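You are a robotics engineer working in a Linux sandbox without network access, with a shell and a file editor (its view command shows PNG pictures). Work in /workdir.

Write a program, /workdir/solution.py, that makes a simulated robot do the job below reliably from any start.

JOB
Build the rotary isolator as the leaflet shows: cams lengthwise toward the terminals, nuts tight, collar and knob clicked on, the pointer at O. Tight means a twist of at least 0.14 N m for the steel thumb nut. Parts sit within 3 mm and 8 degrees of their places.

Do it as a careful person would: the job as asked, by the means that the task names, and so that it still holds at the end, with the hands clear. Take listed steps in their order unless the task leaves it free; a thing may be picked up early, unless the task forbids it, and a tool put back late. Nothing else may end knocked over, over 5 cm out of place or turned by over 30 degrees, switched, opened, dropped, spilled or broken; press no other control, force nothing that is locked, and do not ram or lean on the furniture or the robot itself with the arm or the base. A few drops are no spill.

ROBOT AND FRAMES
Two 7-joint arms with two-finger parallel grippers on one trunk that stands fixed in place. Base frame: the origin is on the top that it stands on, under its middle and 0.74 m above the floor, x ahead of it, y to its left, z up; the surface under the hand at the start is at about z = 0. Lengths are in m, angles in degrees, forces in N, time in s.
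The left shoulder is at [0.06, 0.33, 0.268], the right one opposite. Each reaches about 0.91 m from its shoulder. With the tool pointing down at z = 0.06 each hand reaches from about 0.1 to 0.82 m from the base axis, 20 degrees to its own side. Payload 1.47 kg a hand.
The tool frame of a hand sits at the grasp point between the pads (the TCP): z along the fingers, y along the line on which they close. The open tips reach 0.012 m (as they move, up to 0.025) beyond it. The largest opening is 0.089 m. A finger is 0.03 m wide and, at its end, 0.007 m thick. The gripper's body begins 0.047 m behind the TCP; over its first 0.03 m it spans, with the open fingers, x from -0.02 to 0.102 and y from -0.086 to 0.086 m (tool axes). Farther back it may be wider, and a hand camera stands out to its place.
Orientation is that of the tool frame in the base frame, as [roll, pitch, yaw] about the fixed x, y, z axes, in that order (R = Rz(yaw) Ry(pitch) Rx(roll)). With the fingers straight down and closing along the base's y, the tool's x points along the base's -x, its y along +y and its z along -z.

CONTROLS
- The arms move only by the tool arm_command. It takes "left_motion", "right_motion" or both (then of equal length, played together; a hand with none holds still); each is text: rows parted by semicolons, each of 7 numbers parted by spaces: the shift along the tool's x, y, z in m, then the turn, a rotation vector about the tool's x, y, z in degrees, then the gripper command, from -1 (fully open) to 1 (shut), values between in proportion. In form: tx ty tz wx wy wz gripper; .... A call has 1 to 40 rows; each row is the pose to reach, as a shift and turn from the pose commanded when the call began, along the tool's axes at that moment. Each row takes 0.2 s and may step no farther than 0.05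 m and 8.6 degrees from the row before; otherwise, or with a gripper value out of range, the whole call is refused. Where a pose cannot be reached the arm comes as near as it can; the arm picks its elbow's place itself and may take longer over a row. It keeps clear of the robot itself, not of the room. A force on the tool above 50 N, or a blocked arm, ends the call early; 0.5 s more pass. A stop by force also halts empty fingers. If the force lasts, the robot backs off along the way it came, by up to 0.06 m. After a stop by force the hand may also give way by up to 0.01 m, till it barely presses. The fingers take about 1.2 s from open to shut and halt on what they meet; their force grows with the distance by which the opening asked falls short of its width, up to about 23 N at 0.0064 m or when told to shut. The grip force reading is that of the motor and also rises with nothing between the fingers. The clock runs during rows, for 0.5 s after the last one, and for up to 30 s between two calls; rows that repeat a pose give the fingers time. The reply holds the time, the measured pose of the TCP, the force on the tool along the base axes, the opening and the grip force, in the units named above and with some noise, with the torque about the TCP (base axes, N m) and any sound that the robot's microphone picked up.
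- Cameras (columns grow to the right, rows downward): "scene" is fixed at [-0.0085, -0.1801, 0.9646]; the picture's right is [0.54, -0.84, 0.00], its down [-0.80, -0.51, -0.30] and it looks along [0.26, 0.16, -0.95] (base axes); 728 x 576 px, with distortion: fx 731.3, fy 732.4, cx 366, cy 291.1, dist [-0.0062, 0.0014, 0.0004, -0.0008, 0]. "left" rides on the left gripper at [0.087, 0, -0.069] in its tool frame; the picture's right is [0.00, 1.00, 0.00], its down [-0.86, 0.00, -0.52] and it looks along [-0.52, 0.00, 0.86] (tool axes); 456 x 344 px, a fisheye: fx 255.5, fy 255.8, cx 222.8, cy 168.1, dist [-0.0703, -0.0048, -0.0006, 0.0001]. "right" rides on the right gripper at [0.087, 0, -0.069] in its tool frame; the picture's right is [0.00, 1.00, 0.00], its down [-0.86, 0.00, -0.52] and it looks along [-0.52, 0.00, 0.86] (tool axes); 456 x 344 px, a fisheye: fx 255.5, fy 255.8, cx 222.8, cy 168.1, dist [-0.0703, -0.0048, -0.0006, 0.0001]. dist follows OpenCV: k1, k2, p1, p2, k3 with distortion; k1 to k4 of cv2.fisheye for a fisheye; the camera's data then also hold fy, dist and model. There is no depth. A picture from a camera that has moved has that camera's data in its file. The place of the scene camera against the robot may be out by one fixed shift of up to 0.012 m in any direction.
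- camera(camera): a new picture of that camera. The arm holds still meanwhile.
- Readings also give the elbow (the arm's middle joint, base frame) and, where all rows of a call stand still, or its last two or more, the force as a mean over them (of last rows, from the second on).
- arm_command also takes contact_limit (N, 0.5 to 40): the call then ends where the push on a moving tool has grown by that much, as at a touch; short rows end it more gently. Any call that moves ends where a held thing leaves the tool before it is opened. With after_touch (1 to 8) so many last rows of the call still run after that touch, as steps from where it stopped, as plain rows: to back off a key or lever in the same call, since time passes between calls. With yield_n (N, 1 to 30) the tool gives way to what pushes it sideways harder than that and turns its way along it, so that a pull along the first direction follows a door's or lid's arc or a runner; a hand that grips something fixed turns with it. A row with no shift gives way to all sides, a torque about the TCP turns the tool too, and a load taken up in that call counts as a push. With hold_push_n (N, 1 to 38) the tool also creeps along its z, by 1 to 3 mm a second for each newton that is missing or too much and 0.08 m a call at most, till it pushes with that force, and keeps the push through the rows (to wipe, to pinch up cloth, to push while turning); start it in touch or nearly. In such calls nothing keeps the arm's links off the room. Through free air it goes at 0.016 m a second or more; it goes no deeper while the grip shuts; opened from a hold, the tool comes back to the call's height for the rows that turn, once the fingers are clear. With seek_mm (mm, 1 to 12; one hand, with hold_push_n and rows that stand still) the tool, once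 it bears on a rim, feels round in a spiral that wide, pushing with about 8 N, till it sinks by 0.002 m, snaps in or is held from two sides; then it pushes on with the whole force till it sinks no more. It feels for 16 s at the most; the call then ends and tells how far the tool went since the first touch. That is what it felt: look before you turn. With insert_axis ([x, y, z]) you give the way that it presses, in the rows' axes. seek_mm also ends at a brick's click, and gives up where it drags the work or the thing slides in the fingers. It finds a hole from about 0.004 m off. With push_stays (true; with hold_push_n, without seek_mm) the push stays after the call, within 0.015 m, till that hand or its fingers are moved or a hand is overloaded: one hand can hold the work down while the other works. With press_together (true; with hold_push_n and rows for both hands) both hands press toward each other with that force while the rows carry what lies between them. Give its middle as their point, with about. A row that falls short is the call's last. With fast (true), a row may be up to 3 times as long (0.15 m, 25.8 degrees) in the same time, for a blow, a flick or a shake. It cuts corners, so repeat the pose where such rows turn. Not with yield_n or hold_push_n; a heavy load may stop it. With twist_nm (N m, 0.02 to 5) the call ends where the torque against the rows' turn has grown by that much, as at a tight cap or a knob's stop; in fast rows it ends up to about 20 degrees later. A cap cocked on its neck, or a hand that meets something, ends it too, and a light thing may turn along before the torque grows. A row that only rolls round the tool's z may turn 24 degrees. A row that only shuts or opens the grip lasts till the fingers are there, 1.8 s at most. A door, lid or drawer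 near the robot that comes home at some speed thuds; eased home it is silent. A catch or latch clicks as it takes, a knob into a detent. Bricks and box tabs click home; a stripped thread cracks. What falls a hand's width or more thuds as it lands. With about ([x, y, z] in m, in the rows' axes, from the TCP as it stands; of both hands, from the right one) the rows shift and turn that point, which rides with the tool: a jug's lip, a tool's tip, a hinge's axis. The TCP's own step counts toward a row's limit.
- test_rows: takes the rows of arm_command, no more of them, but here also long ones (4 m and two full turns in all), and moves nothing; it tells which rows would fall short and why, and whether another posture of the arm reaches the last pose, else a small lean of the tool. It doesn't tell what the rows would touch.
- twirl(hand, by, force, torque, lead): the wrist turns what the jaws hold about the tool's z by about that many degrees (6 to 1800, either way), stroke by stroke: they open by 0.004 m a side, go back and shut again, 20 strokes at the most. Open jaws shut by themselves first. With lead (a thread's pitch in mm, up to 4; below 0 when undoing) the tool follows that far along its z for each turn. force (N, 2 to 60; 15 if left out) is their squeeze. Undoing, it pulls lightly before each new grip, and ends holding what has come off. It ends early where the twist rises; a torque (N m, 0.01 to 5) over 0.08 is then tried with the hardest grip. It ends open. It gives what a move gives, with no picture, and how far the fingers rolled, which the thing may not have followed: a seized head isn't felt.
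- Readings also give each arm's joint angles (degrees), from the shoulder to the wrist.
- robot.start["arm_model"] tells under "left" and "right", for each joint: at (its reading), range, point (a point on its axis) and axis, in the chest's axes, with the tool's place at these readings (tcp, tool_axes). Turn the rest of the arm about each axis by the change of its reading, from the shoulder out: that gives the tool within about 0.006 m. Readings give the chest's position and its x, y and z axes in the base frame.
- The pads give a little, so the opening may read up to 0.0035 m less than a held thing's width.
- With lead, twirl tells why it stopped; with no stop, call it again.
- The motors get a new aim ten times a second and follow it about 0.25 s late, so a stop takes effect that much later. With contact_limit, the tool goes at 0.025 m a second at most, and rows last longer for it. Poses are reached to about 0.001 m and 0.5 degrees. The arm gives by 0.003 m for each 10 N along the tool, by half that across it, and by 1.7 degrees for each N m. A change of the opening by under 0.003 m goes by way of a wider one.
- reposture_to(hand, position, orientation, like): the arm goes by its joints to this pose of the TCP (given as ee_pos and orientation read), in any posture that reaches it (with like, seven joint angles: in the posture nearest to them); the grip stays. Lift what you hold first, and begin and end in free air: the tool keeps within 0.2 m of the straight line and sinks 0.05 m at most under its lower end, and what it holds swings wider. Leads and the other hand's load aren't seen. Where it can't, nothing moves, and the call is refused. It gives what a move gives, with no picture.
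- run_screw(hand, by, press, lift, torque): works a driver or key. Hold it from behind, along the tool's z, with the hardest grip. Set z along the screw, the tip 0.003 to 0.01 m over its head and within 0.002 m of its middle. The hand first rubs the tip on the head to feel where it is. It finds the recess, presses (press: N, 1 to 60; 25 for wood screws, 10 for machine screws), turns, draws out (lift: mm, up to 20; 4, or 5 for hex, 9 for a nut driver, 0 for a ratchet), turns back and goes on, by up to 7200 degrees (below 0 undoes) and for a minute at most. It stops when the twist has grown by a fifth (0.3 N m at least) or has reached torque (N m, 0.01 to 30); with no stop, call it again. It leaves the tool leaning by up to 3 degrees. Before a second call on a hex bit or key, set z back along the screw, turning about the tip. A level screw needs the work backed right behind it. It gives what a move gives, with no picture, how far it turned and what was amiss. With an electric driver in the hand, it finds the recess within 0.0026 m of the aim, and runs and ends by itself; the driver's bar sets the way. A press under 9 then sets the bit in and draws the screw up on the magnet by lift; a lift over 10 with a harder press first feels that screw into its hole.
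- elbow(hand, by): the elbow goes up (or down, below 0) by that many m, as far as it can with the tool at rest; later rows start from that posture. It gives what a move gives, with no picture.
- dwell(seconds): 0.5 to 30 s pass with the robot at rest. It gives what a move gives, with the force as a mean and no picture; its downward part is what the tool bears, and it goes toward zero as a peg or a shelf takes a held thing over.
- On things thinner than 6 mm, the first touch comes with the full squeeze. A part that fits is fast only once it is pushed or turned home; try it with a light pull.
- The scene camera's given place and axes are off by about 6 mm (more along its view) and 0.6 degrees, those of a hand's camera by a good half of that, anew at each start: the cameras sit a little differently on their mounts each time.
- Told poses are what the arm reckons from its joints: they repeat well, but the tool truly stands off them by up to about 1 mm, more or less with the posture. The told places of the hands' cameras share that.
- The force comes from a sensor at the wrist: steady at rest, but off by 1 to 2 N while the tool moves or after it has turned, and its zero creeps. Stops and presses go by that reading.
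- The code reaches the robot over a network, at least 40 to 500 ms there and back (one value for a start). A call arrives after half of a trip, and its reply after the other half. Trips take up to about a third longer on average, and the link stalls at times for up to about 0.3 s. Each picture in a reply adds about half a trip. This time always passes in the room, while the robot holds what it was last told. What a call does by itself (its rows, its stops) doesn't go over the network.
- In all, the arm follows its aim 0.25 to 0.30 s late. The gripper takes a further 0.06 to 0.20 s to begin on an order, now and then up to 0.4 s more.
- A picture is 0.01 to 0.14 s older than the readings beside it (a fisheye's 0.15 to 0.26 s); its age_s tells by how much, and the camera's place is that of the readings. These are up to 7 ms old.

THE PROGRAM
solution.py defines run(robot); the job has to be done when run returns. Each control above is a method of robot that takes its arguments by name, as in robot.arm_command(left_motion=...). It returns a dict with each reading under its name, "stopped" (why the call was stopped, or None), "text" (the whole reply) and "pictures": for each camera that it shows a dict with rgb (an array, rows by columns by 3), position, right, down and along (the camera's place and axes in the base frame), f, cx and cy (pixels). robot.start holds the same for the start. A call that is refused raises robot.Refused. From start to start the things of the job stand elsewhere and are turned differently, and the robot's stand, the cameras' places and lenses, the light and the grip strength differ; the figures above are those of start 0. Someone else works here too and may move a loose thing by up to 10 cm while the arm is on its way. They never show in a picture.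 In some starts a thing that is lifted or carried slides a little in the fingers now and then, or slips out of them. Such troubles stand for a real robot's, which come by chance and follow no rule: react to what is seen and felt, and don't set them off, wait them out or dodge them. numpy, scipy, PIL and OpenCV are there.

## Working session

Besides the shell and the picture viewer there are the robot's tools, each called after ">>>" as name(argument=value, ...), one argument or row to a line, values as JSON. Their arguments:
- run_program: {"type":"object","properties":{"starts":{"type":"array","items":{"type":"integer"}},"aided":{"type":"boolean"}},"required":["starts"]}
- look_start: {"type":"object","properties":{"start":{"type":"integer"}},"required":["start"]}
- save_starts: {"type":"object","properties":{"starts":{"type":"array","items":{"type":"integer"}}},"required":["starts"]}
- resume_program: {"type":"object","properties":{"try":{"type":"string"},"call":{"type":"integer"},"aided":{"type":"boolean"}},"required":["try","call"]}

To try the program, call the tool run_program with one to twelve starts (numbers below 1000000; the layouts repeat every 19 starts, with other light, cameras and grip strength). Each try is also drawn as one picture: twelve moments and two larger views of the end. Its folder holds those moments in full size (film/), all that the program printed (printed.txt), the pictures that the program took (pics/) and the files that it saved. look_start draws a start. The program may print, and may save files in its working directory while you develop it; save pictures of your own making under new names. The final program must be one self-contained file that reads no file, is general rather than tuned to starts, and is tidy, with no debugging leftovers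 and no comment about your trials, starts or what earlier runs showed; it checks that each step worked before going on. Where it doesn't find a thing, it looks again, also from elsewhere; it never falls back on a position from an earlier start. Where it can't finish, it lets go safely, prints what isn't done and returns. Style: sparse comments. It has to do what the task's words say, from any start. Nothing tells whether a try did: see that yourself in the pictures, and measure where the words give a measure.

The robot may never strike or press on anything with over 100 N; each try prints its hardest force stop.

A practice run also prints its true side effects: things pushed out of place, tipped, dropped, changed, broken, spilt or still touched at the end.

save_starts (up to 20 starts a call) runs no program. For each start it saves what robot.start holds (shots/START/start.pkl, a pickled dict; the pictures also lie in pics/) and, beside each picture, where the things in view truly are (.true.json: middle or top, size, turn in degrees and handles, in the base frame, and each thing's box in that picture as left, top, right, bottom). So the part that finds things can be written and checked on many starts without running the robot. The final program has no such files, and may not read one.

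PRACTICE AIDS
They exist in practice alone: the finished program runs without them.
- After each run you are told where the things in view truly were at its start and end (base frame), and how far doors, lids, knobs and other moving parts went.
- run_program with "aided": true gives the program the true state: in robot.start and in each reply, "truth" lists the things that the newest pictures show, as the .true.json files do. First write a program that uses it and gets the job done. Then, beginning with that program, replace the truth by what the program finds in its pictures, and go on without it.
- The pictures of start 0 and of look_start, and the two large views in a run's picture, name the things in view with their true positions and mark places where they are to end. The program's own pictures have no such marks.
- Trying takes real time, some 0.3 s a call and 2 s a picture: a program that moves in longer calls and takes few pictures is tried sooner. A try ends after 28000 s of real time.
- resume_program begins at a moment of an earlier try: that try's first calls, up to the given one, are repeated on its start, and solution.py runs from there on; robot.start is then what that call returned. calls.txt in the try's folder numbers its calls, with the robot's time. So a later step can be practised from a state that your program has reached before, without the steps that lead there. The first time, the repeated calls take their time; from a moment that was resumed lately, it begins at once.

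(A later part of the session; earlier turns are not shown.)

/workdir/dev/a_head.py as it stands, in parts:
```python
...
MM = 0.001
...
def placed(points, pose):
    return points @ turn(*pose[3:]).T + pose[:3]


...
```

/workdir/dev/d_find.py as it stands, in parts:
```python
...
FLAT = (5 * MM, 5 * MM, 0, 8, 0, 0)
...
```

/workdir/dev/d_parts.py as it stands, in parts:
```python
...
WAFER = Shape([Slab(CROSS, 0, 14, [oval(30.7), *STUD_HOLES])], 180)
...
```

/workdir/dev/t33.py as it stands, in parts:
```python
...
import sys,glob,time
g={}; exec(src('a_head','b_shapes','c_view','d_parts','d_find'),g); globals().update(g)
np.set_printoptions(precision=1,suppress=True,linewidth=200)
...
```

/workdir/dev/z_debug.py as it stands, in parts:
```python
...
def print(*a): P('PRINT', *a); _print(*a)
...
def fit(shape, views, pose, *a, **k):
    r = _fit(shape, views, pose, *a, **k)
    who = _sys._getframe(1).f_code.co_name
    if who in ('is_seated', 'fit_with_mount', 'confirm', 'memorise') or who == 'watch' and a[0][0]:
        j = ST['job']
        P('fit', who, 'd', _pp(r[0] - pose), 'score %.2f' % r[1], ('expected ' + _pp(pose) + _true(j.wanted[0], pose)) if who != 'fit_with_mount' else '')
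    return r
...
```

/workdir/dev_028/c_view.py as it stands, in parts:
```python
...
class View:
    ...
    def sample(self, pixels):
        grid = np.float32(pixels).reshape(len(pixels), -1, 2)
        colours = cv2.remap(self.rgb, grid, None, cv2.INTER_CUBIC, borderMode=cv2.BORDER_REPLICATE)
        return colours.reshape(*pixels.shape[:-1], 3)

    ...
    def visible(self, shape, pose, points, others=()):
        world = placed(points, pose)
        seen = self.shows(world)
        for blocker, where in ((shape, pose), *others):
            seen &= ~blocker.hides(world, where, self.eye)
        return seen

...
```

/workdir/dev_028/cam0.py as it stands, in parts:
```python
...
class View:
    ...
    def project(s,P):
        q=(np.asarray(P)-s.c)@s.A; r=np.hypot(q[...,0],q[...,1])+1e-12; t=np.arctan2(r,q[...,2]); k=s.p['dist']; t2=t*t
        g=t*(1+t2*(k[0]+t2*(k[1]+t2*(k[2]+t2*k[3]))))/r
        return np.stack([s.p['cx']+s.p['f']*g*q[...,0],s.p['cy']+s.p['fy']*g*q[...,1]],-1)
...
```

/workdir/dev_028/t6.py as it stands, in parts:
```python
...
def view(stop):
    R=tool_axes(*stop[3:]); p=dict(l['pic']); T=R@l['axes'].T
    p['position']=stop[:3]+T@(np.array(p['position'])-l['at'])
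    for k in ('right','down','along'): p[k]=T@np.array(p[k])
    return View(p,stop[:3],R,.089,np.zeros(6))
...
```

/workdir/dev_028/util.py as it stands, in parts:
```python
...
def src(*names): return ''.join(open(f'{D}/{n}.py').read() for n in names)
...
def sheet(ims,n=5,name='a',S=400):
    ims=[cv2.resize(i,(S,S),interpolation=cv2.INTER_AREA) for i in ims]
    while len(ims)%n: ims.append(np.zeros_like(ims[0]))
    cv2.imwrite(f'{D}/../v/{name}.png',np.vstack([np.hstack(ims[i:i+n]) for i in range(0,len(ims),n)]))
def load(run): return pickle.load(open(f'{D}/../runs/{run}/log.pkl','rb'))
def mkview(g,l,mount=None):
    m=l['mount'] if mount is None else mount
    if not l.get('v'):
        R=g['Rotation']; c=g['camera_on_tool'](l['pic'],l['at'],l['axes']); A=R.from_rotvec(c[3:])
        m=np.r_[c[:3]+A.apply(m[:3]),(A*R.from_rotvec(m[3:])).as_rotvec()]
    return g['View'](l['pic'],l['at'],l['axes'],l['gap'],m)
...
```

```bash
cd /workdir/dev; cat c_view.py d_find.py
```

```text
# ---------------------------------------------------------------- pictures

def lookup(image, pixels):
    column, row = (np.clip(np.int32(pixels[..., i] + 0.5), 0, image.shape[1 - i] - 1) for i in (0, 1))
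    return image[row, column]


def camera_on_tool(picture, tool_at, tool_axes):
    """The given place (m) and rotation vector (rad) of a hand's camera in its tool frame."""
    axes = tool_axes.T @ np.array([picture["right"], picture["down"], picture["along"]], float).T
    return np.r_[(picture["position"] - tool_at) @ tool_axes, Rotation.from_matrix(axes).as_rotvec()]


class View:
    """A hand camera's picture; `mount` is where the camera sits on the tool."""

    def __init__(self, picture, tool_at, tool_axes, gap, mount):
        self.lens = picture
        self.tool_at, self.tool_axes, self.gap = tool_at, tool_axes, gap
        self.rgb = cv2.GaussianBlur(np.float32(picture["rgb"]), (0, 0), 0.6)
        self.remount(mount)
        hues = chroma(self.rgb[::4, ::4]).reshape(-1, 2)
        hues = hues[(np.abs(hues[:, 1]) < 0.3) & (self.rgb[::4, ::4, 1].ravel() > 40)]
        self.mat = np.median(hues[hues[:, 0] > np.percentile(hues[:, 0], 90) - 0.08], axis=0)

    def foreign(self, colours):
        """0 for the colour of the mat, 1 for any other."""
        away = np.linalg.norm((chroma(colours) - self.mat) * [1, 0.35], axis=-1)
        return np.clip((away - 0.06) / 0.07, 0, 1)

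    def remount(self, mount):
        self.eye = self.tool_at + self.tool_axes @ mount[:3]
        self.axes = self.tool_axes @ Rotation.from_rotvec(mount[3:]).as_matrix()

    def project(self, points):
        q = (points - self.eye) @ self.axes
        off_axis = np.hypot(q[..., 0], q[..., 1]) + 1e-12
        angle = np.minimum(np.arctan2(off_axis, q[..., 2]), 1.5)
        scale = angle * np.polyval([*self.lens["dist"][3::-1], 1], angle ** 2) / off_axis
        return np.stack([self.lens["cx"] + self.lens["f"] * scale * q[..., 0],
                         self.lens["cy"] + self.lens["fy"] * scale * q[..., 1]], axis=-1)

    def ground(self):
        """Where each pixel's ray meets the mat."""
        rows, columns = np.indices(self.rgb.shape[:2])
        x, y = (columns - self.lens["cx"]) / self.lens["f"], (rows - self.lens["cy"]) / self.lens["fy"]
        radius, angles = np.hypot(x, y) + 1e-9, np.linspace(0, 1.3, 100)
        angle = np.interp(radius, angles * np.polyval([*self.lens["dist"][3::-1], 1], angles ** 2), angles)
        rays = np.dstack([x, y, radius / np.tan(angle)]) @ self.axes.T
        return self.eye - rays * self.eye[2] / np.minimum(rays[..., 2:], -0.01)

    def sample(self, pixels):
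        grid = np.float32(pixels).reshape(len(pixels), -1, 2)
        colours = cv2.remap(self.rgb, grid, None, cv2.INTER_CUBIC, borderMode=cv2.BORDER_REPLICATE)
        return colours.reshape(*pixels.shape[:-1], 3)

    def shows(self, points):
        """Which points lie in the picture and are not behind the hand itself."""
        pixels = self.project(points)
        rows, columns = self.rgb.shape[:2]
        seen = ((pixels > 4) & (pixels < [columns - 5, rows - 5])).all(axis=-1)
        seen &= np.hypot(pixels[..., 0] - self.lens["cx"], pixels[..., 1] - self.lens["cy"]) < 0.87 * self.lens["f"]
        p = (points - self.tool_at) @ self.tool_axes
        eye = (self.eye - self.tool_at) @ self.tool_axes
        tip, pad = finger_reach(self.gap), self.gap / 2
        blocks = [((-0.045, -0.1, -0.2), (0.045, 0.1, -0.042))]
        for half, near, far, end in ((0.0165, 0.0003, 0.009, 0.001), (0.0165, 0.0003, 0.015, -0.008),
                                     (0.018, -0.002, 0.021, -0.037), (0.018, 0.0, 0.045, -0.048)):
            blocks += [((-half, pad + near, -0.1), (half, pad + far, tip + end)),
                       ((-half, -pad - far, -0.1), (half, -pad - near, tip + end))]
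        step = 1 / (p - eye + 1e-12)
        for low, high in blocks:
            a, b = (low - eye) * step, (high - eye) * step
            enter, leave = np.minimum(a, b).max(axis=-1), np.maximum(a, b).min(axis=-1)
            seen &= ~((enter < leave) & (enter < 1) & (leave > 0))
        return seen

    def visible(self, shape, pose, points, others=()):
        world = placed(points, pose)
        seen = self.shows(world)
        for blocker, where in ((shape, pose), *others):
            seen &= ~blocker.hides(world, where, self.eye)
        return seen

    def edges(self, points, tangents, reach):
        """The strongest colour step within `reach` pixels across each edge point."""
        pixels = self.project(points)
        side = self.project(points + 0.1 * MM * tangents) - pixels
        side /= np.linalg.norm(side, axis=1, keepdims=True) + 1e-12
        across = side[:, ::-1] * [1, -1]
        s = np.arange(-reach - 1, reach + 1.01, 0.25)
        line = pixels[:, None] + s[:, None] * across[:, None]
        profile = sum(self.sample(line + k * side[:, None]) for k in (-1, 0, 1)) / 3
        steps = profile[:, 4:] - profile[:, :-4]
        steps = np.hypot(np.linalg.norm(steps, axis=2), steps @ [-1.0, 2.0, -1.0])
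        steps /= np.sqrt(np.maximum(profile[:, 2:-2].mean(axis=2), 0) / 100 + 0.1)
        s = s[3:-3]
        before, here, after = steps[:, :-2], steps[:, 1:-1], steps[:, 2:]
        peaks = here * ((here >= before) & (here > after)) * np.exp(-0.5 * (s / reach) ** 2)
        row, best = np.arange(len(points)), peaks.argmax(axis=1)
        a, b, c = before[row, best], here[row, best], after[row, best]
        offset = s[best] + 0.25 * np.clip(0.5 * (a - c) / np.minimum(a - 2 * b + c, -1e-6), -1, 1)
        weight = np.clip((b - 4) / 12, 0, 1) * (peaks[row, best] > 0)
        return pixels + offset[:, None] * across, across, weight


def fit(shape, views, pose, slack, reaches=(4, 2.5, 1.5), others=(), mount=None):
    """Moves a pose (and a camera mount, in place) till the shape's edges lie on those seen.

    `slack` is how far each of the pose's six numbers is expected to be off; 0 holds it.
    Returns the pose and the share of its visible edges that were found.
    """
    slack = np.array([*slack, *([5 * MM] * 3 + [0.01] * 3 if mount is not None else [])], float)
    if not (shape.period or shape.marks):
        slack[3] = 0
    start = np.array([*pose, *(mount if mount is not None else [])], float)
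    free = np.flatnonzero(slack)
    found = []

    def unpack(change):
        state = start.copy()
        state[free] += change * slack[free]
        if mount is not None:
            for view in views:
                view.remount(state[6:])
        return state

    def misses(change):
        at = unpack(change)[:6]
        return np.concatenate([((view.project(placed(shape.points[seen], at)) - target) * across).sum(axis=1)
                               for view, seen, target, across, _ in found])

    change = np.zeros(len(free))
    for reach in reaches:
        at, found = unpack(change)[:6], []
        for view in views:
            seen = view.visible(shape, at, shape.points, others)
            if seen.sum() >= 8:
                tangents = shape.tangents[seen] @ turn(*at[3:]).T
                found.append((view, seen, *view.edges(placed(shape.points[seen], at), tangents, reach)))
        if not found:
            return start[:6], 0.0
        worth = np.concatenate([shape.worth[seen] for _, seen, *_ in found])
        strength = np.concatenate([entry[4] for entry in found])
        for _ in range(4):
            miss = misses(change)
            slope = np.array([(misses(change + 1e-4 * e) - miss) / 1e-4 for e in np.eye(len(free))]).T
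            w = worth * strength / (1 + (miss / (0.3 * reach)) ** 2) ** 2
            change -= np.linalg.solve(slope.T @ (slope * w[:, None]) + np.eye(len(free)), slope.T @ (w * miss) + change)
    hits = np.exp(-0.5 * (misses(change) / 0.6) ** 2) * np.minimum(1, 2 * strength)
    state = unpack(change)
    if mount is not None:
        mount[:] = state[6:]
    return state[:6], float(hits @ worth / max(worth.sum(), 0.25 * shape.worth.sum()))


# ---------------------------------------------------------------- finding things

def chroma(colours):
    """Greenness and warmth, which shadows leave alone."""
    r, g, b = np.moveaxis(np.log(np.maximum(colours, 0) + 8), -1, 0)
    return np.stack([g - (r + b) / 2, r - b], axis=-1)


class Overhead:
    """A picture redrawn as seen from straight above."""
    STEP, LEVEL, HALF = 1.5 * MM, 13 * MM, 50

    def __init__(self, view, centre, reach):
        self.view = view
        a = np.arange(-reach, reach, self.STEP)
        self.grid = np.stack(np.broadcast_arrays(centre[0] + a[:, None], centre[1] + a, self.LEVEL), axis=-1)
        self.seen = view.shows(self.grid)
        self.seen &= np.linalg.norm(self.grid - view.eye, axis=2) < 1.9 * view.eye[2]
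        colours = view.sample(view.project(self.grid))
        self.foreign = np.float32(view.foreign(colours))
        layers = np.dstack([np.log(np.maximum(colours.mean(axis=2), 0) + 20), 0.7 * self.foreign])
        dx, dy = np.gradient(layers, axis=(0, 1))
        inner = cv2.erode(np.uint8(self.seen), np.ones((3, 3)))
        norm = inner / ((dx * dx + dy * dy).sum(axis=2) + 0.005)
        self.fields = cv2.GaussianBlur(np.float32(np.dstack([
            (dy * dy - dx * dx).sum(axis=2) * norm, -2 * (dx * dy).sum(axis=2) * norm,
            (self.foreign - 0.5) * self.seen])), (0, 0), 0.7)

    def template(self, slab, yaw):
        half = int((np.linalg.norm(slab.loops[0], axis=1).max() + 10 * MM) / self.STEP)
        spin = turn(yaw)[:2, :2]
        depth = slab.inside(np.moveaxis(np.mgrid[-half:half + 1, -half:half + 1], 0, -1) * self.STEP @ spin)
        inner, outer = depth > MM, (depth < -4 * MM) & (depth > -9 * MM)
        kernel = np.zeros((*depth.shape, 3), np.float32)
        kernel[..., 2] = 0.5 * (inner / inner.sum() - outer / outer.sum())
        points, sides = (np.vstack(v) @ spin.T for v in zip(*(along(loop, MM) for loop in slab.loops)))
        doubled = np.c_[sides[:, 0] ** 2 - sides[:, 1] ** 2, 2 * sides[:, 0] * sides[:, 1], np.zeros(len(sides))]
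        np.add.at(kernel, tuple(np.rint(points / self.STEP).astype(int).T + half), 0.7 * doubled / len(points))
        return kernel, half

    def candidates(self, shape, least):
        """The likeliest poses of a shape that lies flat, and how well it matches there."""
        yaws = np.arange(0, shape.period, 10) if shape.period else [0]
        scores = []
        for yaw in yaws:
            kernel, half = self.template(shape.face, yaw)
            padded = cv2.copyMakeBorder(self.fields, half, half, half, half, cv2.BORDER_CONSTANT)
            scores.append(cv2.matchTemplate(padded, kernel, cv2.TM_CCORR))
        best, poses = np.max(scores, axis=0), []
        for _ in range(8):
            cell = np.unravel_index(best.argmax(), best.shape)
            if best[cell] < least:
                break
            ray = self.grid[cell] - self.view.eye
            spot = self.view.eye + ray * (shape.face.top - self.view.eye[2]) / ray[2]
            poses.append((np.array([*spot[:2], 0, yaws[np.argmax([s[cell] for s in scores])], 0, 0]), best[cell]))
            best[np.linalg.norm(self.grid - self.grid[cell], axis=2) < shape.radius] = 0
        return poses


def tint(view, shape, pose):
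    """The face's brightness, greenness, warmth and patchiness; NaN unless it lies in plain view on the mat."""
    face = shape.face_points[view.visible(shape, pose, shape.face_points)]
    ring = placed(np.c_[oval(2 * shape.radius + 14 * MM), np.zeros(48)], pose)
    ring = ring[view.shows(ring) & ~shape.hides(ring, pose, view.eye)]
    if len(face) < 10 or len(ring) < 16 or view.shows(placed(shape.points, pose)).mean() < 0.85:
        return np.full(4, np.nan)
    colours = view.sample(view.project(placed(face, pose)))
    colour = np.median(colours, axis=0)
    patchy = np.percentile(np.linalg.norm(chroma(colours) - chroma(colour), axis=1), 96)
    around = view.sample(view.project(ring))
    mat = around[view.foreign(around) < 0.5]
    if len(mat) < 0.45 * len(around):
        return np.full(4, np.nan)
    light = np.log((colour.mean() + 8) / (np.median(mat.mean(axis=1)) + 8))
    return np.array([light, *(chroma(colour) - view.mat), patchy])


def mark_strength(view, shape, pose):
    marks, weights = shape.marks
    spots = placed(np.array(marks) * MM, pose)
    strength = np.log(view.sample(view.project(spots)).clip(0) + 8) @ weights
    return strength.mean() if view.shows(spots).all() else -9.0


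FLAT = (5 * MM, 5 * MM, 0, 8, 0, 0)


def refine(view, shape, pose):
    """Fits a candidate; on glossy marked parts its outline may be that of the foot or of the top."""
    if shape is BASE:
        pose, score = fit_afloat(view, shape, pose)
        return pose * [1, 1, 0, 1, 1, 1], score
    if not shape.marks:
        return fit(shape, [view], pose, FLAT)
    fits = []
    for drop in (0.0, 0.5 * shape.face.top, shape.face.top):
        spot = pose[:2] + (pose[:2] - view.eye[:2]) * drop / (view.eye[2] - shape.face.top)
        turned = [np.array([*spot, 0, pose[3] + by, 0, 0]) for by in range(0, 360, 90 if shape.period else 12)]
        fits += [fit(shape, [view], p, FLAT) for p in sorted(turned, key=lambda p: -mark_strength(view, shape, p))[:2]]
    return max(fits, key=lambda found: found[1] + 0.5 * mark_strength(view, shape, found[0]))


def fit_afloat(view, shape, pose):
    """Fits a large shape with its height left free, as an uncorrected camera may be well off in height."""
    return max((fit(shape, [view], pose + [0, 0, z, 0, 0, 0], (8 * MM, 8 * MM, 8 * MM, 5, 0, 0), (8, 5, 3, 2, 1.5))
                for z in (0, -9 * MM, 9 * MM)), key=lambda found: found[1])


def fit_with_mount(shape, views, rough, mount):
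    """Finds a shape and corrects the camera's mount; a shift of the mount shows as a miss that turns with the hand."""
    singles = [fit_afloat(view, shape, Overhead(view, rough, 0.11).candidates(shape, -9)[0][0])[0] for view in views]
    design = np.vstack([np.c_[np.eye(3, 2), -view.tool_axes] for view in views])
    x, y, *shift = np.linalg.lstsq(design, np.concatenate([pose[:3] for pose in singles]), rcond=None)[0]
    mount[:3] += shift
    return fit(shape, views, [x, y, 0, *rough[3:]], (0.01, 0.01, 0, 3, 0, 0), (8, 5, 3, 2, 1.5, 1.5), mount=mount)


class Thing:
    def __init__(self, kind, pose, quality):
        self.kind, self.shape, self.pose, self.quality = kind, kind.shape, pose, quality

    def overlaps(self, other):
        return any(a.shape.covers(b.pose[:3], a.pose, 5 * MM) for a, b in ((self, other), (other, self)))


def recognise(overhead, kinds):
    view, found = overhead.view, []
    for shape in dict.fromkeys(kind.shape for kind in kinds):
        alike = [kind for kind in kinds if kind.shape is shape]
        for rough, match in overhead.candidates(shape, alike[0].match):
            if any(kind.has_colour(tint(view, shape, rough)) for kind in alike):
                pose, score = refine(view, shape, rough)
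                colour = tint(view, shape, pose)
                found += [Thing(kind, pose, match + score) for kind in alike
                          if score > 0.42 and kind.has_colour(colour)]
    things = []
    for thing in sorted(found, key=lambda t: -t.quality - 20 * t.shape.radius * (t.shape.radius > 20 * MM)):
        if not any(thing.overlaps(other) for other in things):
            things.append(thing)
    return things


# The robot's own mast and the bracket at its foot.
MAST = np.vstack([np.mgrid[-0.1:0.071:0.01, -0.03:0.031:0.01, 0.12:0.13].reshape(3, -1).T,
                  np.c_[oval(0.05), np.full(48, 0.3)]])


class Bench:
    """What lies where: loose things, fixed ones, and where bare mat has been seen."""
    CELL = 4 * MM

    def __init__(self):
        self.loose, self.fixed = [], []
        self.last_place = {kind: np.array([0.3, 0.0, 0.0]) for kind in KINDS.values()}
        self.cells = np.moveaxis(np.mgrid[-0.12:0.72:self.CELL, -0.64:0.64:self.CELL, 0:1], 0, -1)[:, :, 0]
        self.bare = np.zeros(self.cells.shape[:2], bool)

    def scan(self, view, centre, reach, kinds):
        near = view.shows(self.cells) & (np.linalg.norm(self.cells - view.eye, axis=2) < 2.3 * view.eye[2])
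        self.bare |= near & (view.foreign(view.sample(view.project(self.cells))) < 0.3)
        self.loose = [thing for thing in self.loose if not self.has_gone(thing, view)]
        for new in recognise(Overhead(view, centre, reach), kinds):
            spot = new.pose[None, :3] + new.shape.face.top * UP
            if any(shape.covers(spot, pose, 0)[0] or shape.hides(spot, pose, view.eye)[0] for shape, pose in self.fixed):
                continue
            if all(old.kind is new.kind or old.quality < new.quality + 0.1 for old in self.loose if old.overlaps(new)):
                self.enter(new)

    @staticmethod
    def has_gone(thing, view):
        face = placed(thing.shape.face_points, thing.pose)
        plain = view.shows(face).all() and distance(thing.pose, view.eye) < 1.2 * view.eye[2]
        return plain and view.foreign(view.sample(view.project(face))).mean() < 0.25

    def vacate(self, shape, pose):
        self.bare |= shape.covers(self.cells, pose, 12 * MM)

    def best(self, kind):
        return max((thing for thing in self.loose if thing.kind is kind), key=lambda t: t.quality, default=None)

    def known(self):
        return self.fixed + [(thing.shape, thing.pose) for thing in self.loose]

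    def sketch(self, view):
        """The pixels that known things account for: all that they cover, and their edges."""
        areas, lines = np.zeros((2, *view.rgb.shape[:2]), np.uint8)
        for shape, pose in self.known():
            for slab in shape.slabs:
                loop = along(slab.loops[0], 4 * MM)[0]
                corners = np.vstack([np.c_[loop, np.full(len(loop), z)] for z in (slab.foot, slab.top)])
                outline = cv2.convexHull(np.int32(view.project(placed(corners, pose)) + 0.5))
                cv2.fillConvexPoly(areas, outline, 1)
                if slab.top - slab.foot > 50 * MM:
                    cv2.fillConvexPoly(lines, outline, 1)
            rims = shape.points[view.visible(shape, pose, shape.points, self.fixed)]
            for pixel in np.int32(view.project(placed(rims, pose)) + 0.5).tolist():
                cv2.circle(lines, pixel, 2, 1, -1)
        return cv2.dilate(areas, np.ones((7, 7))) > 0, lines > 0

    def was_bare(self, points):
        return lookup(self.bare, (points[..., 1::-1] - self.cells[0, 0, 1::-1]) / self.CELL)

    def enter(self, thing):
        """Notes a thing in place of whatever was thought to lie there."""
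        self.loose = [old for old in self.loose if not old.overlaps(thing)] + [thing]
        self.last_place[thing.kind] = thing.pose

    def obstacles(self, but=None):
        """Points on everything but one thing; whatever is unknown is taken to rise steeply from its rim."""
        known, unknown = self.known(), ~self.bare
        for shape, pose in known:
            unknown &= ~shape.covers(self.cells, pose, 12 * MM)
        inward = self.CELL * cv2.distanceTransform(np.uint8(unknown), cv2.DIST_L2, 3)
        # What stands at the back of the mat, like the leaflet, goes on rising right out to its sides.
        bulky = cv2.morphologyEx(np.uint8(unknown), cv2.MORPH_OPEN, np.ones((5, 31))) & (self.cells[..., 0] > 0.38)
        inward = np.maximum(inward, self.CELL * np.maximum.accumulate(bulky).cumsum(axis=0))
        rest = np.dstack([self.cells[..., :2], 5 * MM + 1.9 * inward])[(inward > 0) & (inward < 0.14)]
        hulls = [placed(shape.hull, pose) for shape, pose in known if not (but and pose is but.pose)]
        return np.vstack([MAST, rest, *hulls])
```

```bash
cd /workdir/runs; grep -lE "FALL spindle|spindle slipped" */out.txt; for f in $(grep -lE "FALL spindle|spindle slipped" 029*/out.txt 030*/out.txt); do echo == $f; grep -E "spindle|SPINDLE" $f | grep -v "^.*loose" | cut -c1-230 | head -14; done | head -150
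```

```text
029_start0/out.txt
029_start12/out.txt
029_start16/out.txt
029_start3/out.txt
== 029_start0/out.txt
[59 99] ======== step 0 spindle
[60 99] plan spindle right (0, 0, 0, 8) lean 0 [414.1 -95.3  74.9] [0.6 0. ] room 19 
[69 129] take spindle [414.2 -95.2   4. ] [0.1 0.  0. ] gap 0.0079 offset [-0.2  0.3 70.5] truth [415. -95.] z[0.004, 0.088] yaw -90.0 tilt 0
[71 133] FALL spindle row 1 of 4
[78 146] PRINT Trying again: the spindle is not seen in its place.
[95 173] INSPECT spindle [399.1  22.1  10. ] spread 36 -> [394.4  23.7   8. ] tilt 6 score 0.99 mat 0 views 3 z [137, 107, 177] truth d [ 0.6  0.3 -2. ] tilt 87
[96 173] STRAY PLAN right cost 19.1 [390.   21.3  21.8] [28.3 12. ] wrist -18 w 84 o 84 LYING_SPINDLE
[104 204] release spindle [170.2  20.3   5.8] [162.9   0.1  -0.2] F [ 0.  -0.4  0.2]
[124 235] INSPECT spindle [174.8  36.7  10. ] spread 36 -> [174.9  35.2   6.2] tilt 5 score 1.19 mat 1 views 3 z [157, 158, 197] truth d [ 0.1 -0.2 -2.2] tilt 90
[125 235] STRAY PLAN left cost -6.2 [166.3   8.   30.4] [-107.4   25. ] wrist -36 w 8 o 28 SPINDLE
[133 267] release spindle [324.9  20.8   8.5] [-0.1  0.5  0.2] F [ 0.  -0.2 -0.9]
[137 274] PRINT OK spindle
== 029_start12/out.txt
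[59 84] ======== step 0 spindle
[60 84] plan spindle right (0, 0, 0, 8) lean 0 [414.6 -95.   74.9] [0.7 0. ] room 49 
[69 111] take spindle [414.9 -95.1   4. ] [0.2 0.  0. ] gap 0.008 offset [-0.2 -0.1 70.4] truth [415. -95.] z[0.004, 0.088] yaw -90.0 tilt 0
[71 114] FALL spindle row 2 of 4
[78 125] PRINT Trying again: the spindle is not seen in its place.
[95 147] INSPECT spindle [393.5  14.2  10. ] spread 36 -> [409.1  26.2  11.9] tilt 17 score 0.73 mat 0 views 3 z [137, 107, 117] truth d [-0.1  0.8 -1.9] tilt 81
[96 147] STRAY PLAN right cost 10.3 [397.4  17.2  30.2] [397.4  12. ] wrist -8 w 8 o 27 LYING_SPINDLE
[104 174] release spindle [ 319.6 -130.3    5. ] [-142.7    0.1   -0.1] F [-0.2  0.  -0.5]
[123 197] INSPECT spindle [ 322.4 -127.8   10. ] spread 36 -> [ 320.2 -129.6    3.6] tilt 3 score 1.04 mat 1 views 3 z [108, 107, 108] truth d [-0.2  0.6  0.4] tilt 90
[124 197] STRAY PLAN right cost -6.2 [ 342.7 -112.2   30.4] [37.7 25. ] wrist 0 w 8 o 28 SPINDLE
[134 229] release spindle [325.5  19.7   8.1] [ 0.3  0.2 -0.1] F [ 0.2  0.1 -0.2]
[138 235] PRINT OK spindle
== 029_start16/out.txt
[59 94] ======== step 0 spindle
[60 94] plan spindle right (0, 0, 0, 8) lean 0 [414.6   5.4  74.9] [0.5 0. ] room 49 
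[69 122] take spindle [415.    5.8   4. ] [0.3 0.  0. ] gap 0.008 offset [ 0.4 -0.  71.3] truth [415.   5.] z[0.004, 0.088] yaw -90.0 tilt 0
[71 126] FALL spindle row 2 of 4
[78 138] PRINT Trying again: the spindle is not seen in its place.
[97 169] INSPECT spindle [271.8  64.4  10. ] spread 36 -> [287.5  81.6  18.3] tilt 17 score 0.73 mat 0 views 3 z [137, 107, 108] truth d [-1.5 -1.6 -1.3] tilt 109
[111 197] INSPECT spindle [287.5  81.6  18.3] spread 10 -> [286.   81.4  18.1] tilt 20 score 0.71 mat 0 views 3 z [137, 137, 128] truth d [ 0.  -1.4 -1.1] tilt 109
[112 197] STRAY PLAN left cost 8.8 [277.7  71.2  36.4] [230.9  12. ] wrist -79 w 8 o 23 LYING_SPINDLE
[120 224] release spindle [155.6  69.5   2.7] [110.2  -0.2   0.3] F [0.  0.1 0.6]
[137 245] INSPECT spindle [156.1  66.   10. ] spread 36 -> [155.   68.2   4.8] tilt 14 score 1.14 mat 1 views 3 z [167, 147, 197] truth d [ 1.   0.8 -0.8] tilt 90
[138 245] STRAY PLAN left cost -6.2 [164.6  41.3  30.4] [289.6  25. ] wrist -0 w 8 o 28 SPINDLE
[145 266] PRINT Trying again: the spindle slipped out of the fingers.
[160 284] INSPECT spindle [156.2  63.6  10. ] spread 36 -> [155.8  63.7   4.7] tilt 4 score 1.11 mat 1 views 3 z [167, 157, 197] truth d [ 0.2  0.3 -0.7] tilt 90
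[161 284] STRAY PLAN left cost -6.2 [165.4  36.9  30.4] [-70.3  25. ] wrist -0 w 8 o 28 SPINDLE
== 029_start3/out.txt
[59 88] ======== step 0 spindle
[60 88] plan spindle right (0, 0, 0, 8) lean 0 [414.1   5.6  74.9] [-0.1  0. ] room 39 
[69 114] take spindle [414.2   5.8   4. ] [0.1 0.  0. ] gap 0.0079 offset [-0.1 -0.1 70.5] truth [415.   5.] z[0.004, 0.088] yaw -90.0 tilt 0
[71 118] FALL spindle row 2 of 4
[78 129] PRINT Trying again: the spindle is not seen in its place.
[97 157] INSPECT spindle [378.9 140.3  10. ] spread 36 -> [344.4 144.4  23.5] tilt 11 score 0.46 mat 0 views 3 z [148, 148, 147] truth d [-1.4 -0.4  0.5] tilt 90
[111 183] INSPECT spindle [344.4 144.4  23.5] spread 10 -> [343.3 144.9  23.4] tilt 7 score 0.52 mat 0 views 3 z [147, 147, 148] truth d [-0.3 -0.9  0.6] tilt 90
[112 183] STRAY PLAN left cost 8.6 [373.4 139.7  46. ] [-9.9 25. ] wrist 21 w 8 o 26 LYING_SPINDLE
[120 208] release spindle [424.8 340.    3.7] [-178.2    0.     1.2] F [ 0.  -0.4 -0.2]
[141 237] INSPECT spindle [428.3 339.8  10. ] spread 36 -> [425.8 340.2   3.8] tilt 5 score 1.04 mat 1 views 3 z [107, 108, 107] truth d [ 0.2 -1.2  0.2] tilt 90
[142 237] STRAY PLAN left cost -6.2 [454.3 341.1  30.4] [ 1.7 25. ] wrist 0 w 8 o 28 SPINDLE
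[151 267] release spindle [325.4 120.2   8.7] [-0.1 -0.1 -0. ] F [-0.3  0.1 -0.2]
[155 273] PRINT OK spindle
```

```bash
cd /workdir/runs; for f in */out.txt; do grep -H "left the tool" $f | while read l; do n=$(echo "$l" | sed 's/.*:\[\([0-9]*\) .*/\1/'); step=$(grep "======== step" $f | awk -v n=$n '{gsub(/\[/,"",$1); if ($1+0<=n) s=$0} END{print s}' | sed 's/.*step//'); fall=$(grep -E "^\[($n|$((n+1))) " $f | grep -c FALL); echo "$f step$step fall=$fall $(echo "$l" | sed 's/.*\] arm_c//' | cut -c1-70)"; done; done | grep "fall=0" | head -70
```

```text
018_start1/out.txt step 9 nut fall=0  {} at [ 360.2 -158.5  145.1] part z 115.8 F [0.0, 0.2, -0.1] gap 0.0 
018_start2/out.txt step 7 top plate fall=0  {} at [321.2 117.  146. ] part z 121.6 F [0.1, 0.1, 0.1] gap 0.0115 |
018_start2/out.txt step 11 collar fall=0  {} at [200.  114.  144.8] part z 120.0 F [0.0, -0.1, -0.1] gap 0.0 | 
018_start4/out.txt step 12 knob fall=0  {} at [273.6 -39.6 151.6] part z 111.8 F [0.1, 0.3, -0.1] gap 0.0 | s
018_start7/out.txt step 5 cam fall=0  {} at [298.4  57.1 145. ] part z 115.4 F [-0.2, -0.1, -0.1] gap 0.0 |
019_start12/out.txt step 9 nut fall=0  {} at [324.5 -18.4 112.1]  F [0.4, 0.3, 0.0] gap 0.0 | stopped in row
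019_start9/out.txt step 11 collar fall=0  {} at [ 363.3 -158.   144.8] part z 120.1 F [-0.1, -0.2, 0.0] gap 0.0
027_start1/out.txt step 6 grey wafer fall=0  {} at [202.6 -14.3 145.6] part z 118.5 F [0.3, 0.0, -0.1] gap 0.0 J7 
027_start18/out.txt step 6 grey wafer fall=0  {} at [341.3 292.2 144.4] part z 117.4 F [-0.1, -0.9, -0.3] gap 0.0 J
027_start2/out.txt step 2 brown wafer fall=0  {} at [398.  219.8 144.3] part z 117.0 F [-0.2, -0.9, -0.1] gap 0.0 J
027_start2/out.txt step 8 bush fall=0  {} at [170.6  26.  145.7] part z 111.8 F [0.0, 0.0, 0.0] gap 0.0 J7 -
028_start2/out.txt step fall=0  {} at [ 313.8 -185.7  145.4] part z 114.9 F [-0.3, -0.5, 0.0] gap 0.0
028_start2/out.txt step fall=0  {} at [188.1 128.2 144.8] part z 121.1 F [0.1, 0.3, 0.1] gap 0.0 J7 -
028_start4/out.txt step fall=0  {} at [ 208.9 -165.7  145.3] part z 115.5 F [0.1, -0.3, -0.1] gap 0.0
028_start4/out.txt step fall=0  {} at [340.2 167.6 145.6] part z 118.4 F [0.0, 0.0, -0.4] gap 0.0 J7 
028_start7/out.txt step fall=0  {} at [361.9 194.8 130. ] part z 102.8 F [-1.3, -1.1, -1.1] gap 0.0 J
029_start12/out.txt step -1 nut fall=0  {'contact_limit': 12.0} at [ 302.5 -138.2   69.7] part z 51.4 F [0.1,
029_start12/out.txt step -4 bush fall=0  {} at [ 317.1 -114.9  144.9] part z 123.5 F [0.6, 0.0, -0.4] gap 0.0 
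029_start16/out.txt step 0 spindle fall=0  {'contact_limit': 12.0} at [165.   41.   82.9] part z 28.4 F [-0.1, 0
029_start16/out.txt step -9 top plate fall=0  {'contact_limit': 12.0} at [400.2 122.1  53.8] part z 32.5 F [0.0, -0
030_start25/out.txt step 4 black wafer fall=0  {} at [348.5 129.9 145.3] part z 118.1 F [-0.1, -0.1, -0.1] gap 0.0 J
030_start27/out.txt step 6 grey wafer fall=0  {} at [282.9 127.  144.5] part z 117.1 F [0.0, 0.2, 0.2] gap 0.0 J7 5
030_start27/out.txt step 10 nut fall=0  {} at [331.4  -8.3 144.7] part z 114.8 F [0.9, 0.1, 0.3] gap 0.0 J7 -
030_start30/out.txt step 4 black wafer fall=0  {} at [ 570.4 -121.2  170.9] part z 145.7 F [0.4, 0.1, 0.5] gap 0.0 J
030_start34/out.txt step 3 cam fall=0  {} at [ 330.8 -239.4  143.4] part z 112.8 F [-0.1, 0.2, 0.1] gap 0.0 
030_start35/out.txt step 0 spindle fall=0  {} at [324.4 120.1 181.9] part z 111.6 F [-0.2, 0.4, -0.1] gap 0.0 J7
032_start47/out.txt step 6 grey wafer fall=0  {} at [288.  221.3 147.7] part z 132.9 F [0.2, -0.2, 0.2] gap 0.0 J7 
```

```bash
cd /workdir/dev; export OMP_NUM_THREADS=1 OPENBLAS_NUM_THREADS=1; cat > t34.py <<'E'
from util import *
g={}; exec(src('a_head','b_shapes','c_view','d_parts','d_find'),g)
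ims=[]
for run,name in (('032_start47','grey contact wafer'),('032_start48','grey contact wafer'),('032_start49','black contact wafer'),('032_start47','brown contact wafer')):
    L=load(run); got={}
    for l in L:
        if l['tag']!='grab': continue
        for t in l['truth']:
            if t['name']==name and np.hypot(*(np.array(t['centre'][:2])-l['at'][:2]))<0.02 and l['at'][2]<0.08:
                got[t.get('tilt')]=(l,t)
    for k,(l,t) in got.items():
        v=mkview(g,l); c=v.project(np.array(t['centre'])); S=500; z=S/260
        M=np.array([[-z,0,S/2+z*c[0]],[0,-z,S/2+z*c[1]]])
        im=cv2.warpAffine(np.ascontiguousarray(l['pic']['rgb'][...,::-1]),M,(S,S),flags=cv2.INTER_CUBIC)
        cv2.putText(im,f'{run} {name[:5]} tilt {k}',(5,20),0,0.6,(0,255,255),2); ims.append(im)
sheet(ims,4,'a',450)
E
python3 t34.py
```

```text
(no output)
```

View /workdir/v/a.png

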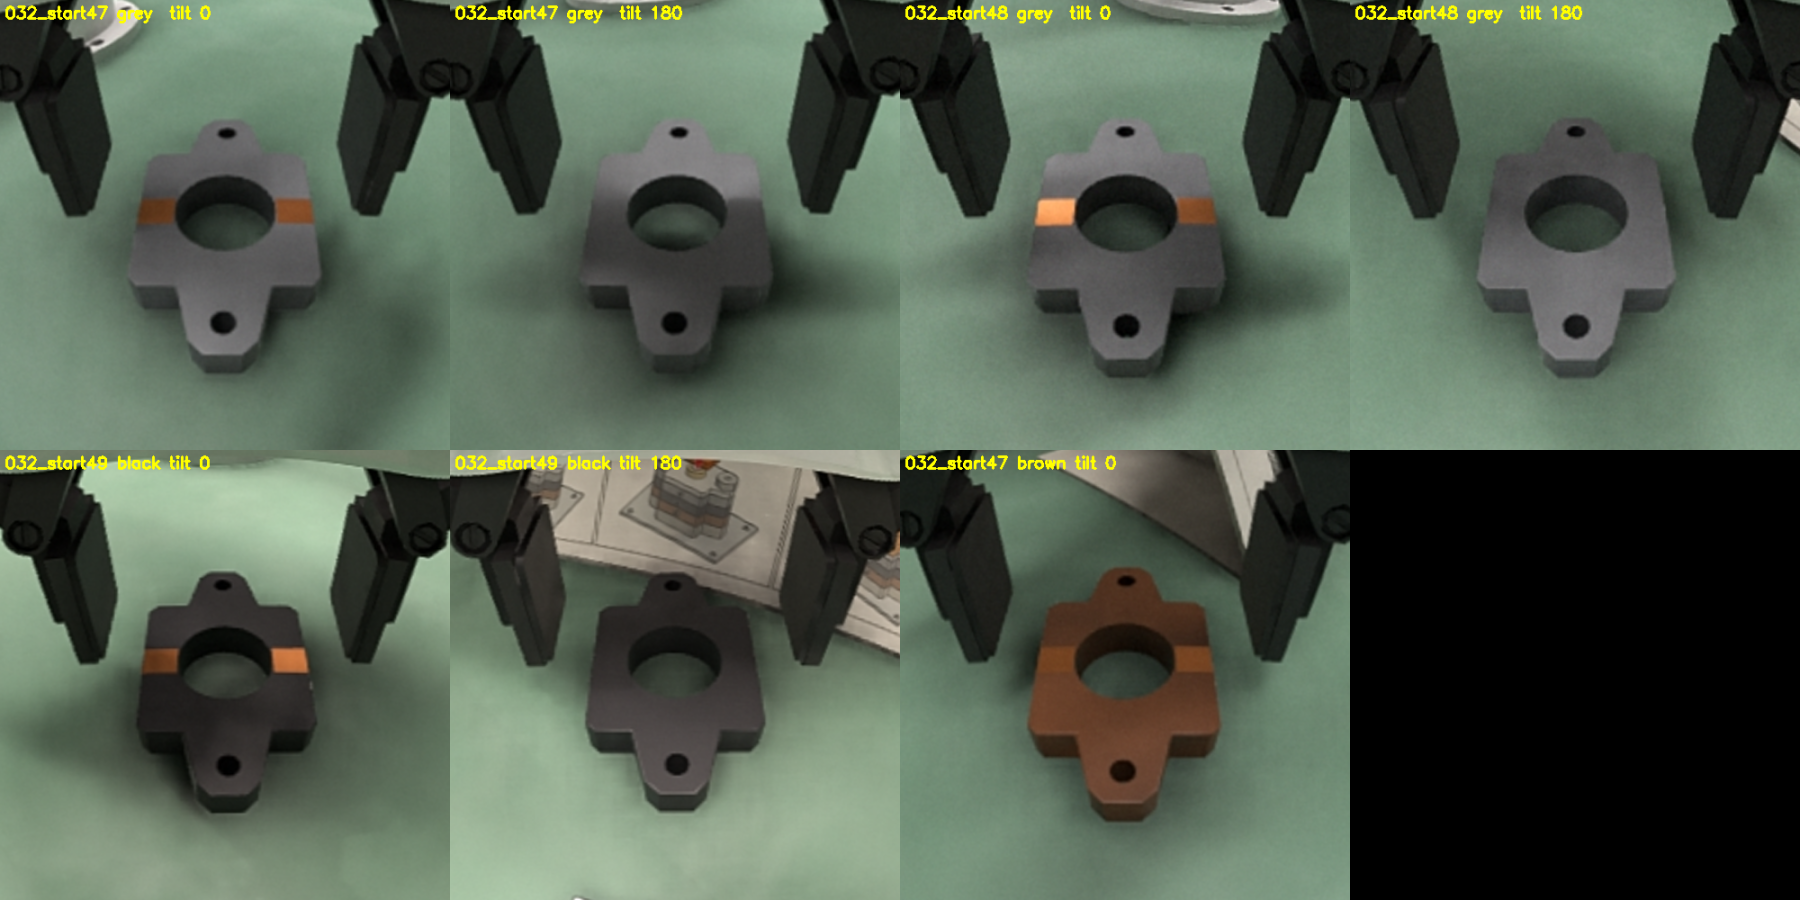

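```bash
cd /workdir/dev; export OMP_NUM_THREADS=1 OPENBLAS_NUM_THREADS=1; cat > t35.py <<'E'
from util import *
import glob
g={}; exec(src('a_head','b_shapes','c_view','d_parts','d_find'),g)
got={}
for f in sorted(glob.glob('../runs/0[23]*/log.pkl')):
    run=f.split('/')[2]
    try: L=load(run)
    except Exception: continue
    for l in L:
        if l['tag'] not in('grab','inspect','lost'): continue
        for t in l['truth'] or []:
            if ('cam' in t['name'] or 'plate' in t['name'] or 'brown' in t['name']) and t.get('tilt',0)>170 and np.hypot(*(np.array(t['centre'][:2])-l['at'][:2]))<0.04:
                k=(run,t['name'])
                if k not in got or l['at'][2]<got[k][0]['at'][2]: got[k]=(l,t)
    if run=='030_start25':
        for l in L:
            for t in l['truth'] or []:
                if l['tag']=='grab' and ('cam' in t['name'] or 'plate' in t['name']) and np.hypot(*(np.array(t['centre'][:2])-l['at'][:2]))<0.02 and l['at'][2]<0.08: got[(run,t['name'])]=(l,t)
ims=[]
for (run,name),(l,t) in got.items():
    v=mkview(g,l); c=v.project(np.array(t['centre'])); S=400; z=S/(100 if 'cam' in name else 220)
    M=np.array([[-z,0,S/2+z*c[0]],[0,-z,S/2+z*c[1]]])
    im=cv2.warpAffine(np.ascontiguousarray(l['pic']['rgb'][...,::-1]),M,(S,S),flags=cv2.INTER_CUBIC)
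    cv2.putText(im,f"{run} {name[:5]} tilt {t.get('tilt')}",(5,20),0,0.6,(0,255,255),2); ims.append(im)
print(len(ims)); sheet(ims[:15],5,'a',360)
E
python3 t35.py
```

```text
8
```

View /workdir/v/a.png

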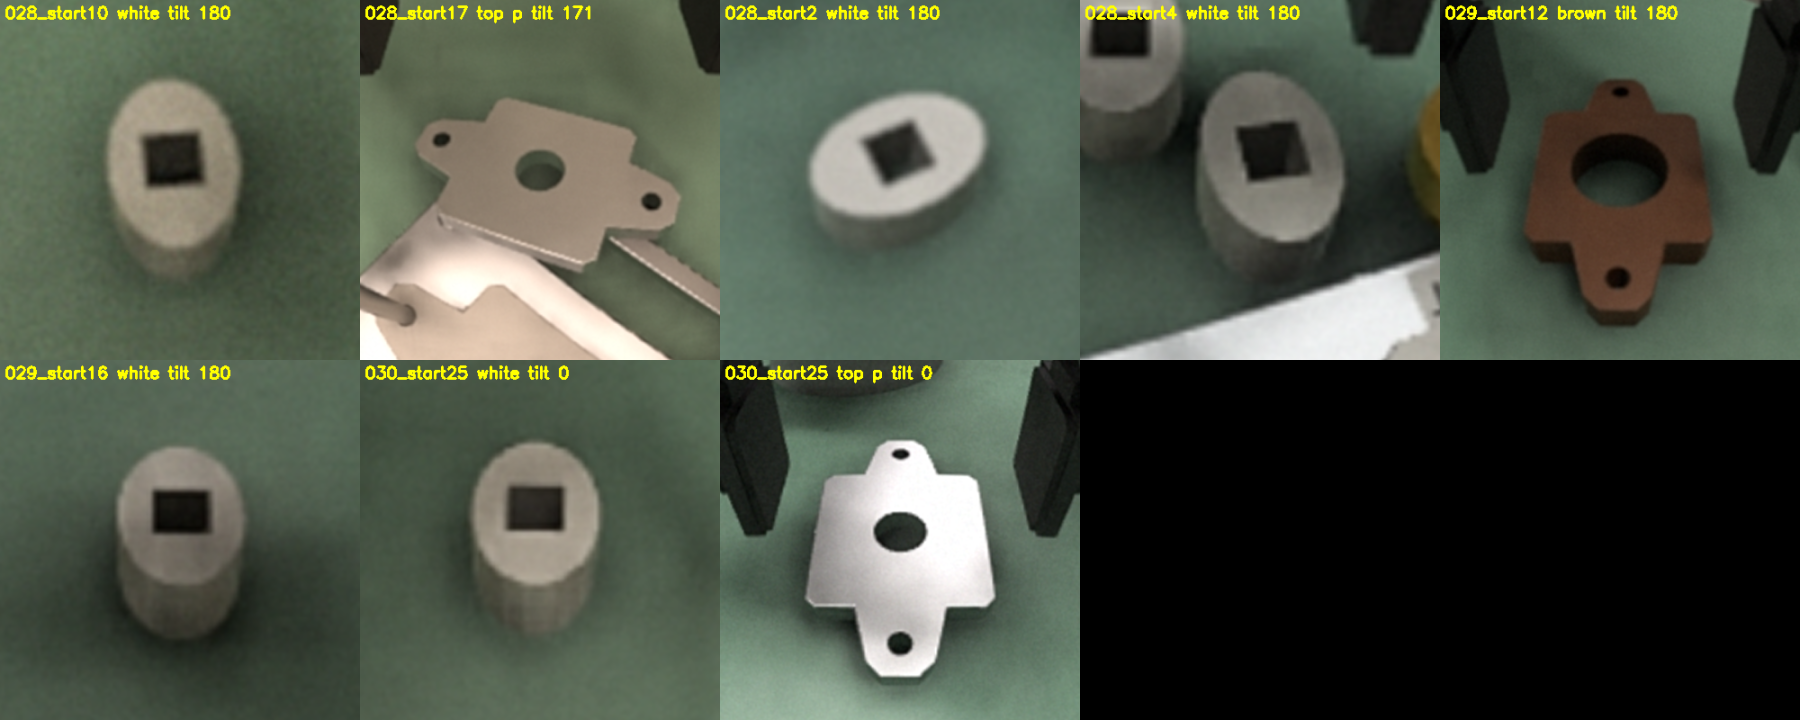

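```bash
cd /workdir/dev; export OMP_NUM_THREADS=1 OPENBLAS_NUM_THREADS=1; cat > t36.py <<'E'
from util import *
import glob
g={}; exec(src('a_head','b_shapes','c_view','d_parts','d_find'),g); globals().update({k:g[k] for k in 'MM placed WAFER fit FLAT chroma'.split()})
rows=[]
def contrast(view,pose):
    out=[]
    for side in (-1,1):
        pts=np.array([(x,side*y,14) for x in (0,-9,9) for y in (19,21,23)])*MM
        if not view.visible(WAFER,pose,pts).all(): continue
        c=np.log(view.sample(view.project(placed(pts,pose))).clip(0)+8).reshape(3,3,3).mean(1)
        out.append(c[0]-c[1:].mean(0))
    return out
for f in sorted(glob.glob('../runs/0[23]*/log.pkl')):
    run=f.split('/')[2]
    if run<'027': continue
    try: L=load(run)
    except Exception: continue
    for l in L:
        if l['tag'] not in('grab','inspect','lost'): continue
        for t in l['truth'] or []:
            if 'wafer' in t['name'] and abs(t['centre'][2]-0.007)<0.001 and np.hypot(*(np.array(t['centre'][:2])-l['at'][:2]))<0.06:
                v=mkview(g,l); pose,s=fit(WAFER,[v],np.array([*t['centre'][:2],0,t['yaw'],0,0]),FLAT)
                if s<0.5: continue
                for c in contrast(v,pose): rows.append((t['name'][:5],t.get('tilt',0)>90,l['at'][2]>0.08,run,*c))
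pickle.dump(rows,open('/tmp/strips.pkl','wb'))
np.set_printoptions(precision=2,suppress=True)
for name in ('brown','black','grey '):
  for flip in (0,1):
    for far in (0,1):
        a=np.array([r[4:] for r in rows if r[:3]==(name,flip,far)])
        if len(a): print(name,flip,far,len(a),'red',np.percentile(a[:,0],[0,2,50,98,100]),'warm',np.percentile(a[:,0]-a[:,2],[0,2,50,98,100]))
E
python3 t36.py
```

```text
brown 0 0 81 red [0.02 0.04 0.41 0.98 0.99] warm [-0.31  0.17  0.41  0.58  0.6 ]
brown 0 1 110 red [-0.    0.13  0.54  0.77  0.79] warm [-0.34 -0.08  0.38  0.52  0.57]
brown 1 0 2 red [-0.11 -0.11 -0.06 -0.   -0.  ] warm [0.   0.   0.01 0.01 0.01]
brown 1 1 8 red [-0.04 -0.04 -0.01  0.04  0.05] warm [-0.01 -0.01  0.    0.01  0.01]
black 0 0 117 red [0.65 0.67 0.94 1.32 1.45] warm [0.79 0.82 1.03 1.09 1.11]
black 0 1 160 red [0.68 0.78 1.   1.26 1.35] warm [0.17 0.35 1.   1.07 1.12]
black 1 0 2 red [-0.05 -0.05 -0.02  0.01  0.01] warm [-0.   -0.    0.    0.01  0.01]
black 1 1 8 red [-0.02 -0.02  0.    0.02  0.02] warm [-0.01 -0.01  0.    0.01  0.01]
grey  0 0 120 red [-0.14 -0.13  0.15  0.85  0.96] warm [0.25 0.61 1.08 1.14 1.19]
grey  0 1 100 red [-0.06  0.05  0.47  0.68  0.76] warm [0.26 0.36 1.01 1.11 1.12]
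grey  1 0 4 red [-0.24 -0.24 -0.09 -0.    0.  ] warm [-0.   -0.   -0.    0.01  0.01]
grey  1 1 16 red [-0.12 -0.1   0.    0.03  0.04] warm [-0.01 -0.01 -0.    0.    0.  ]
```

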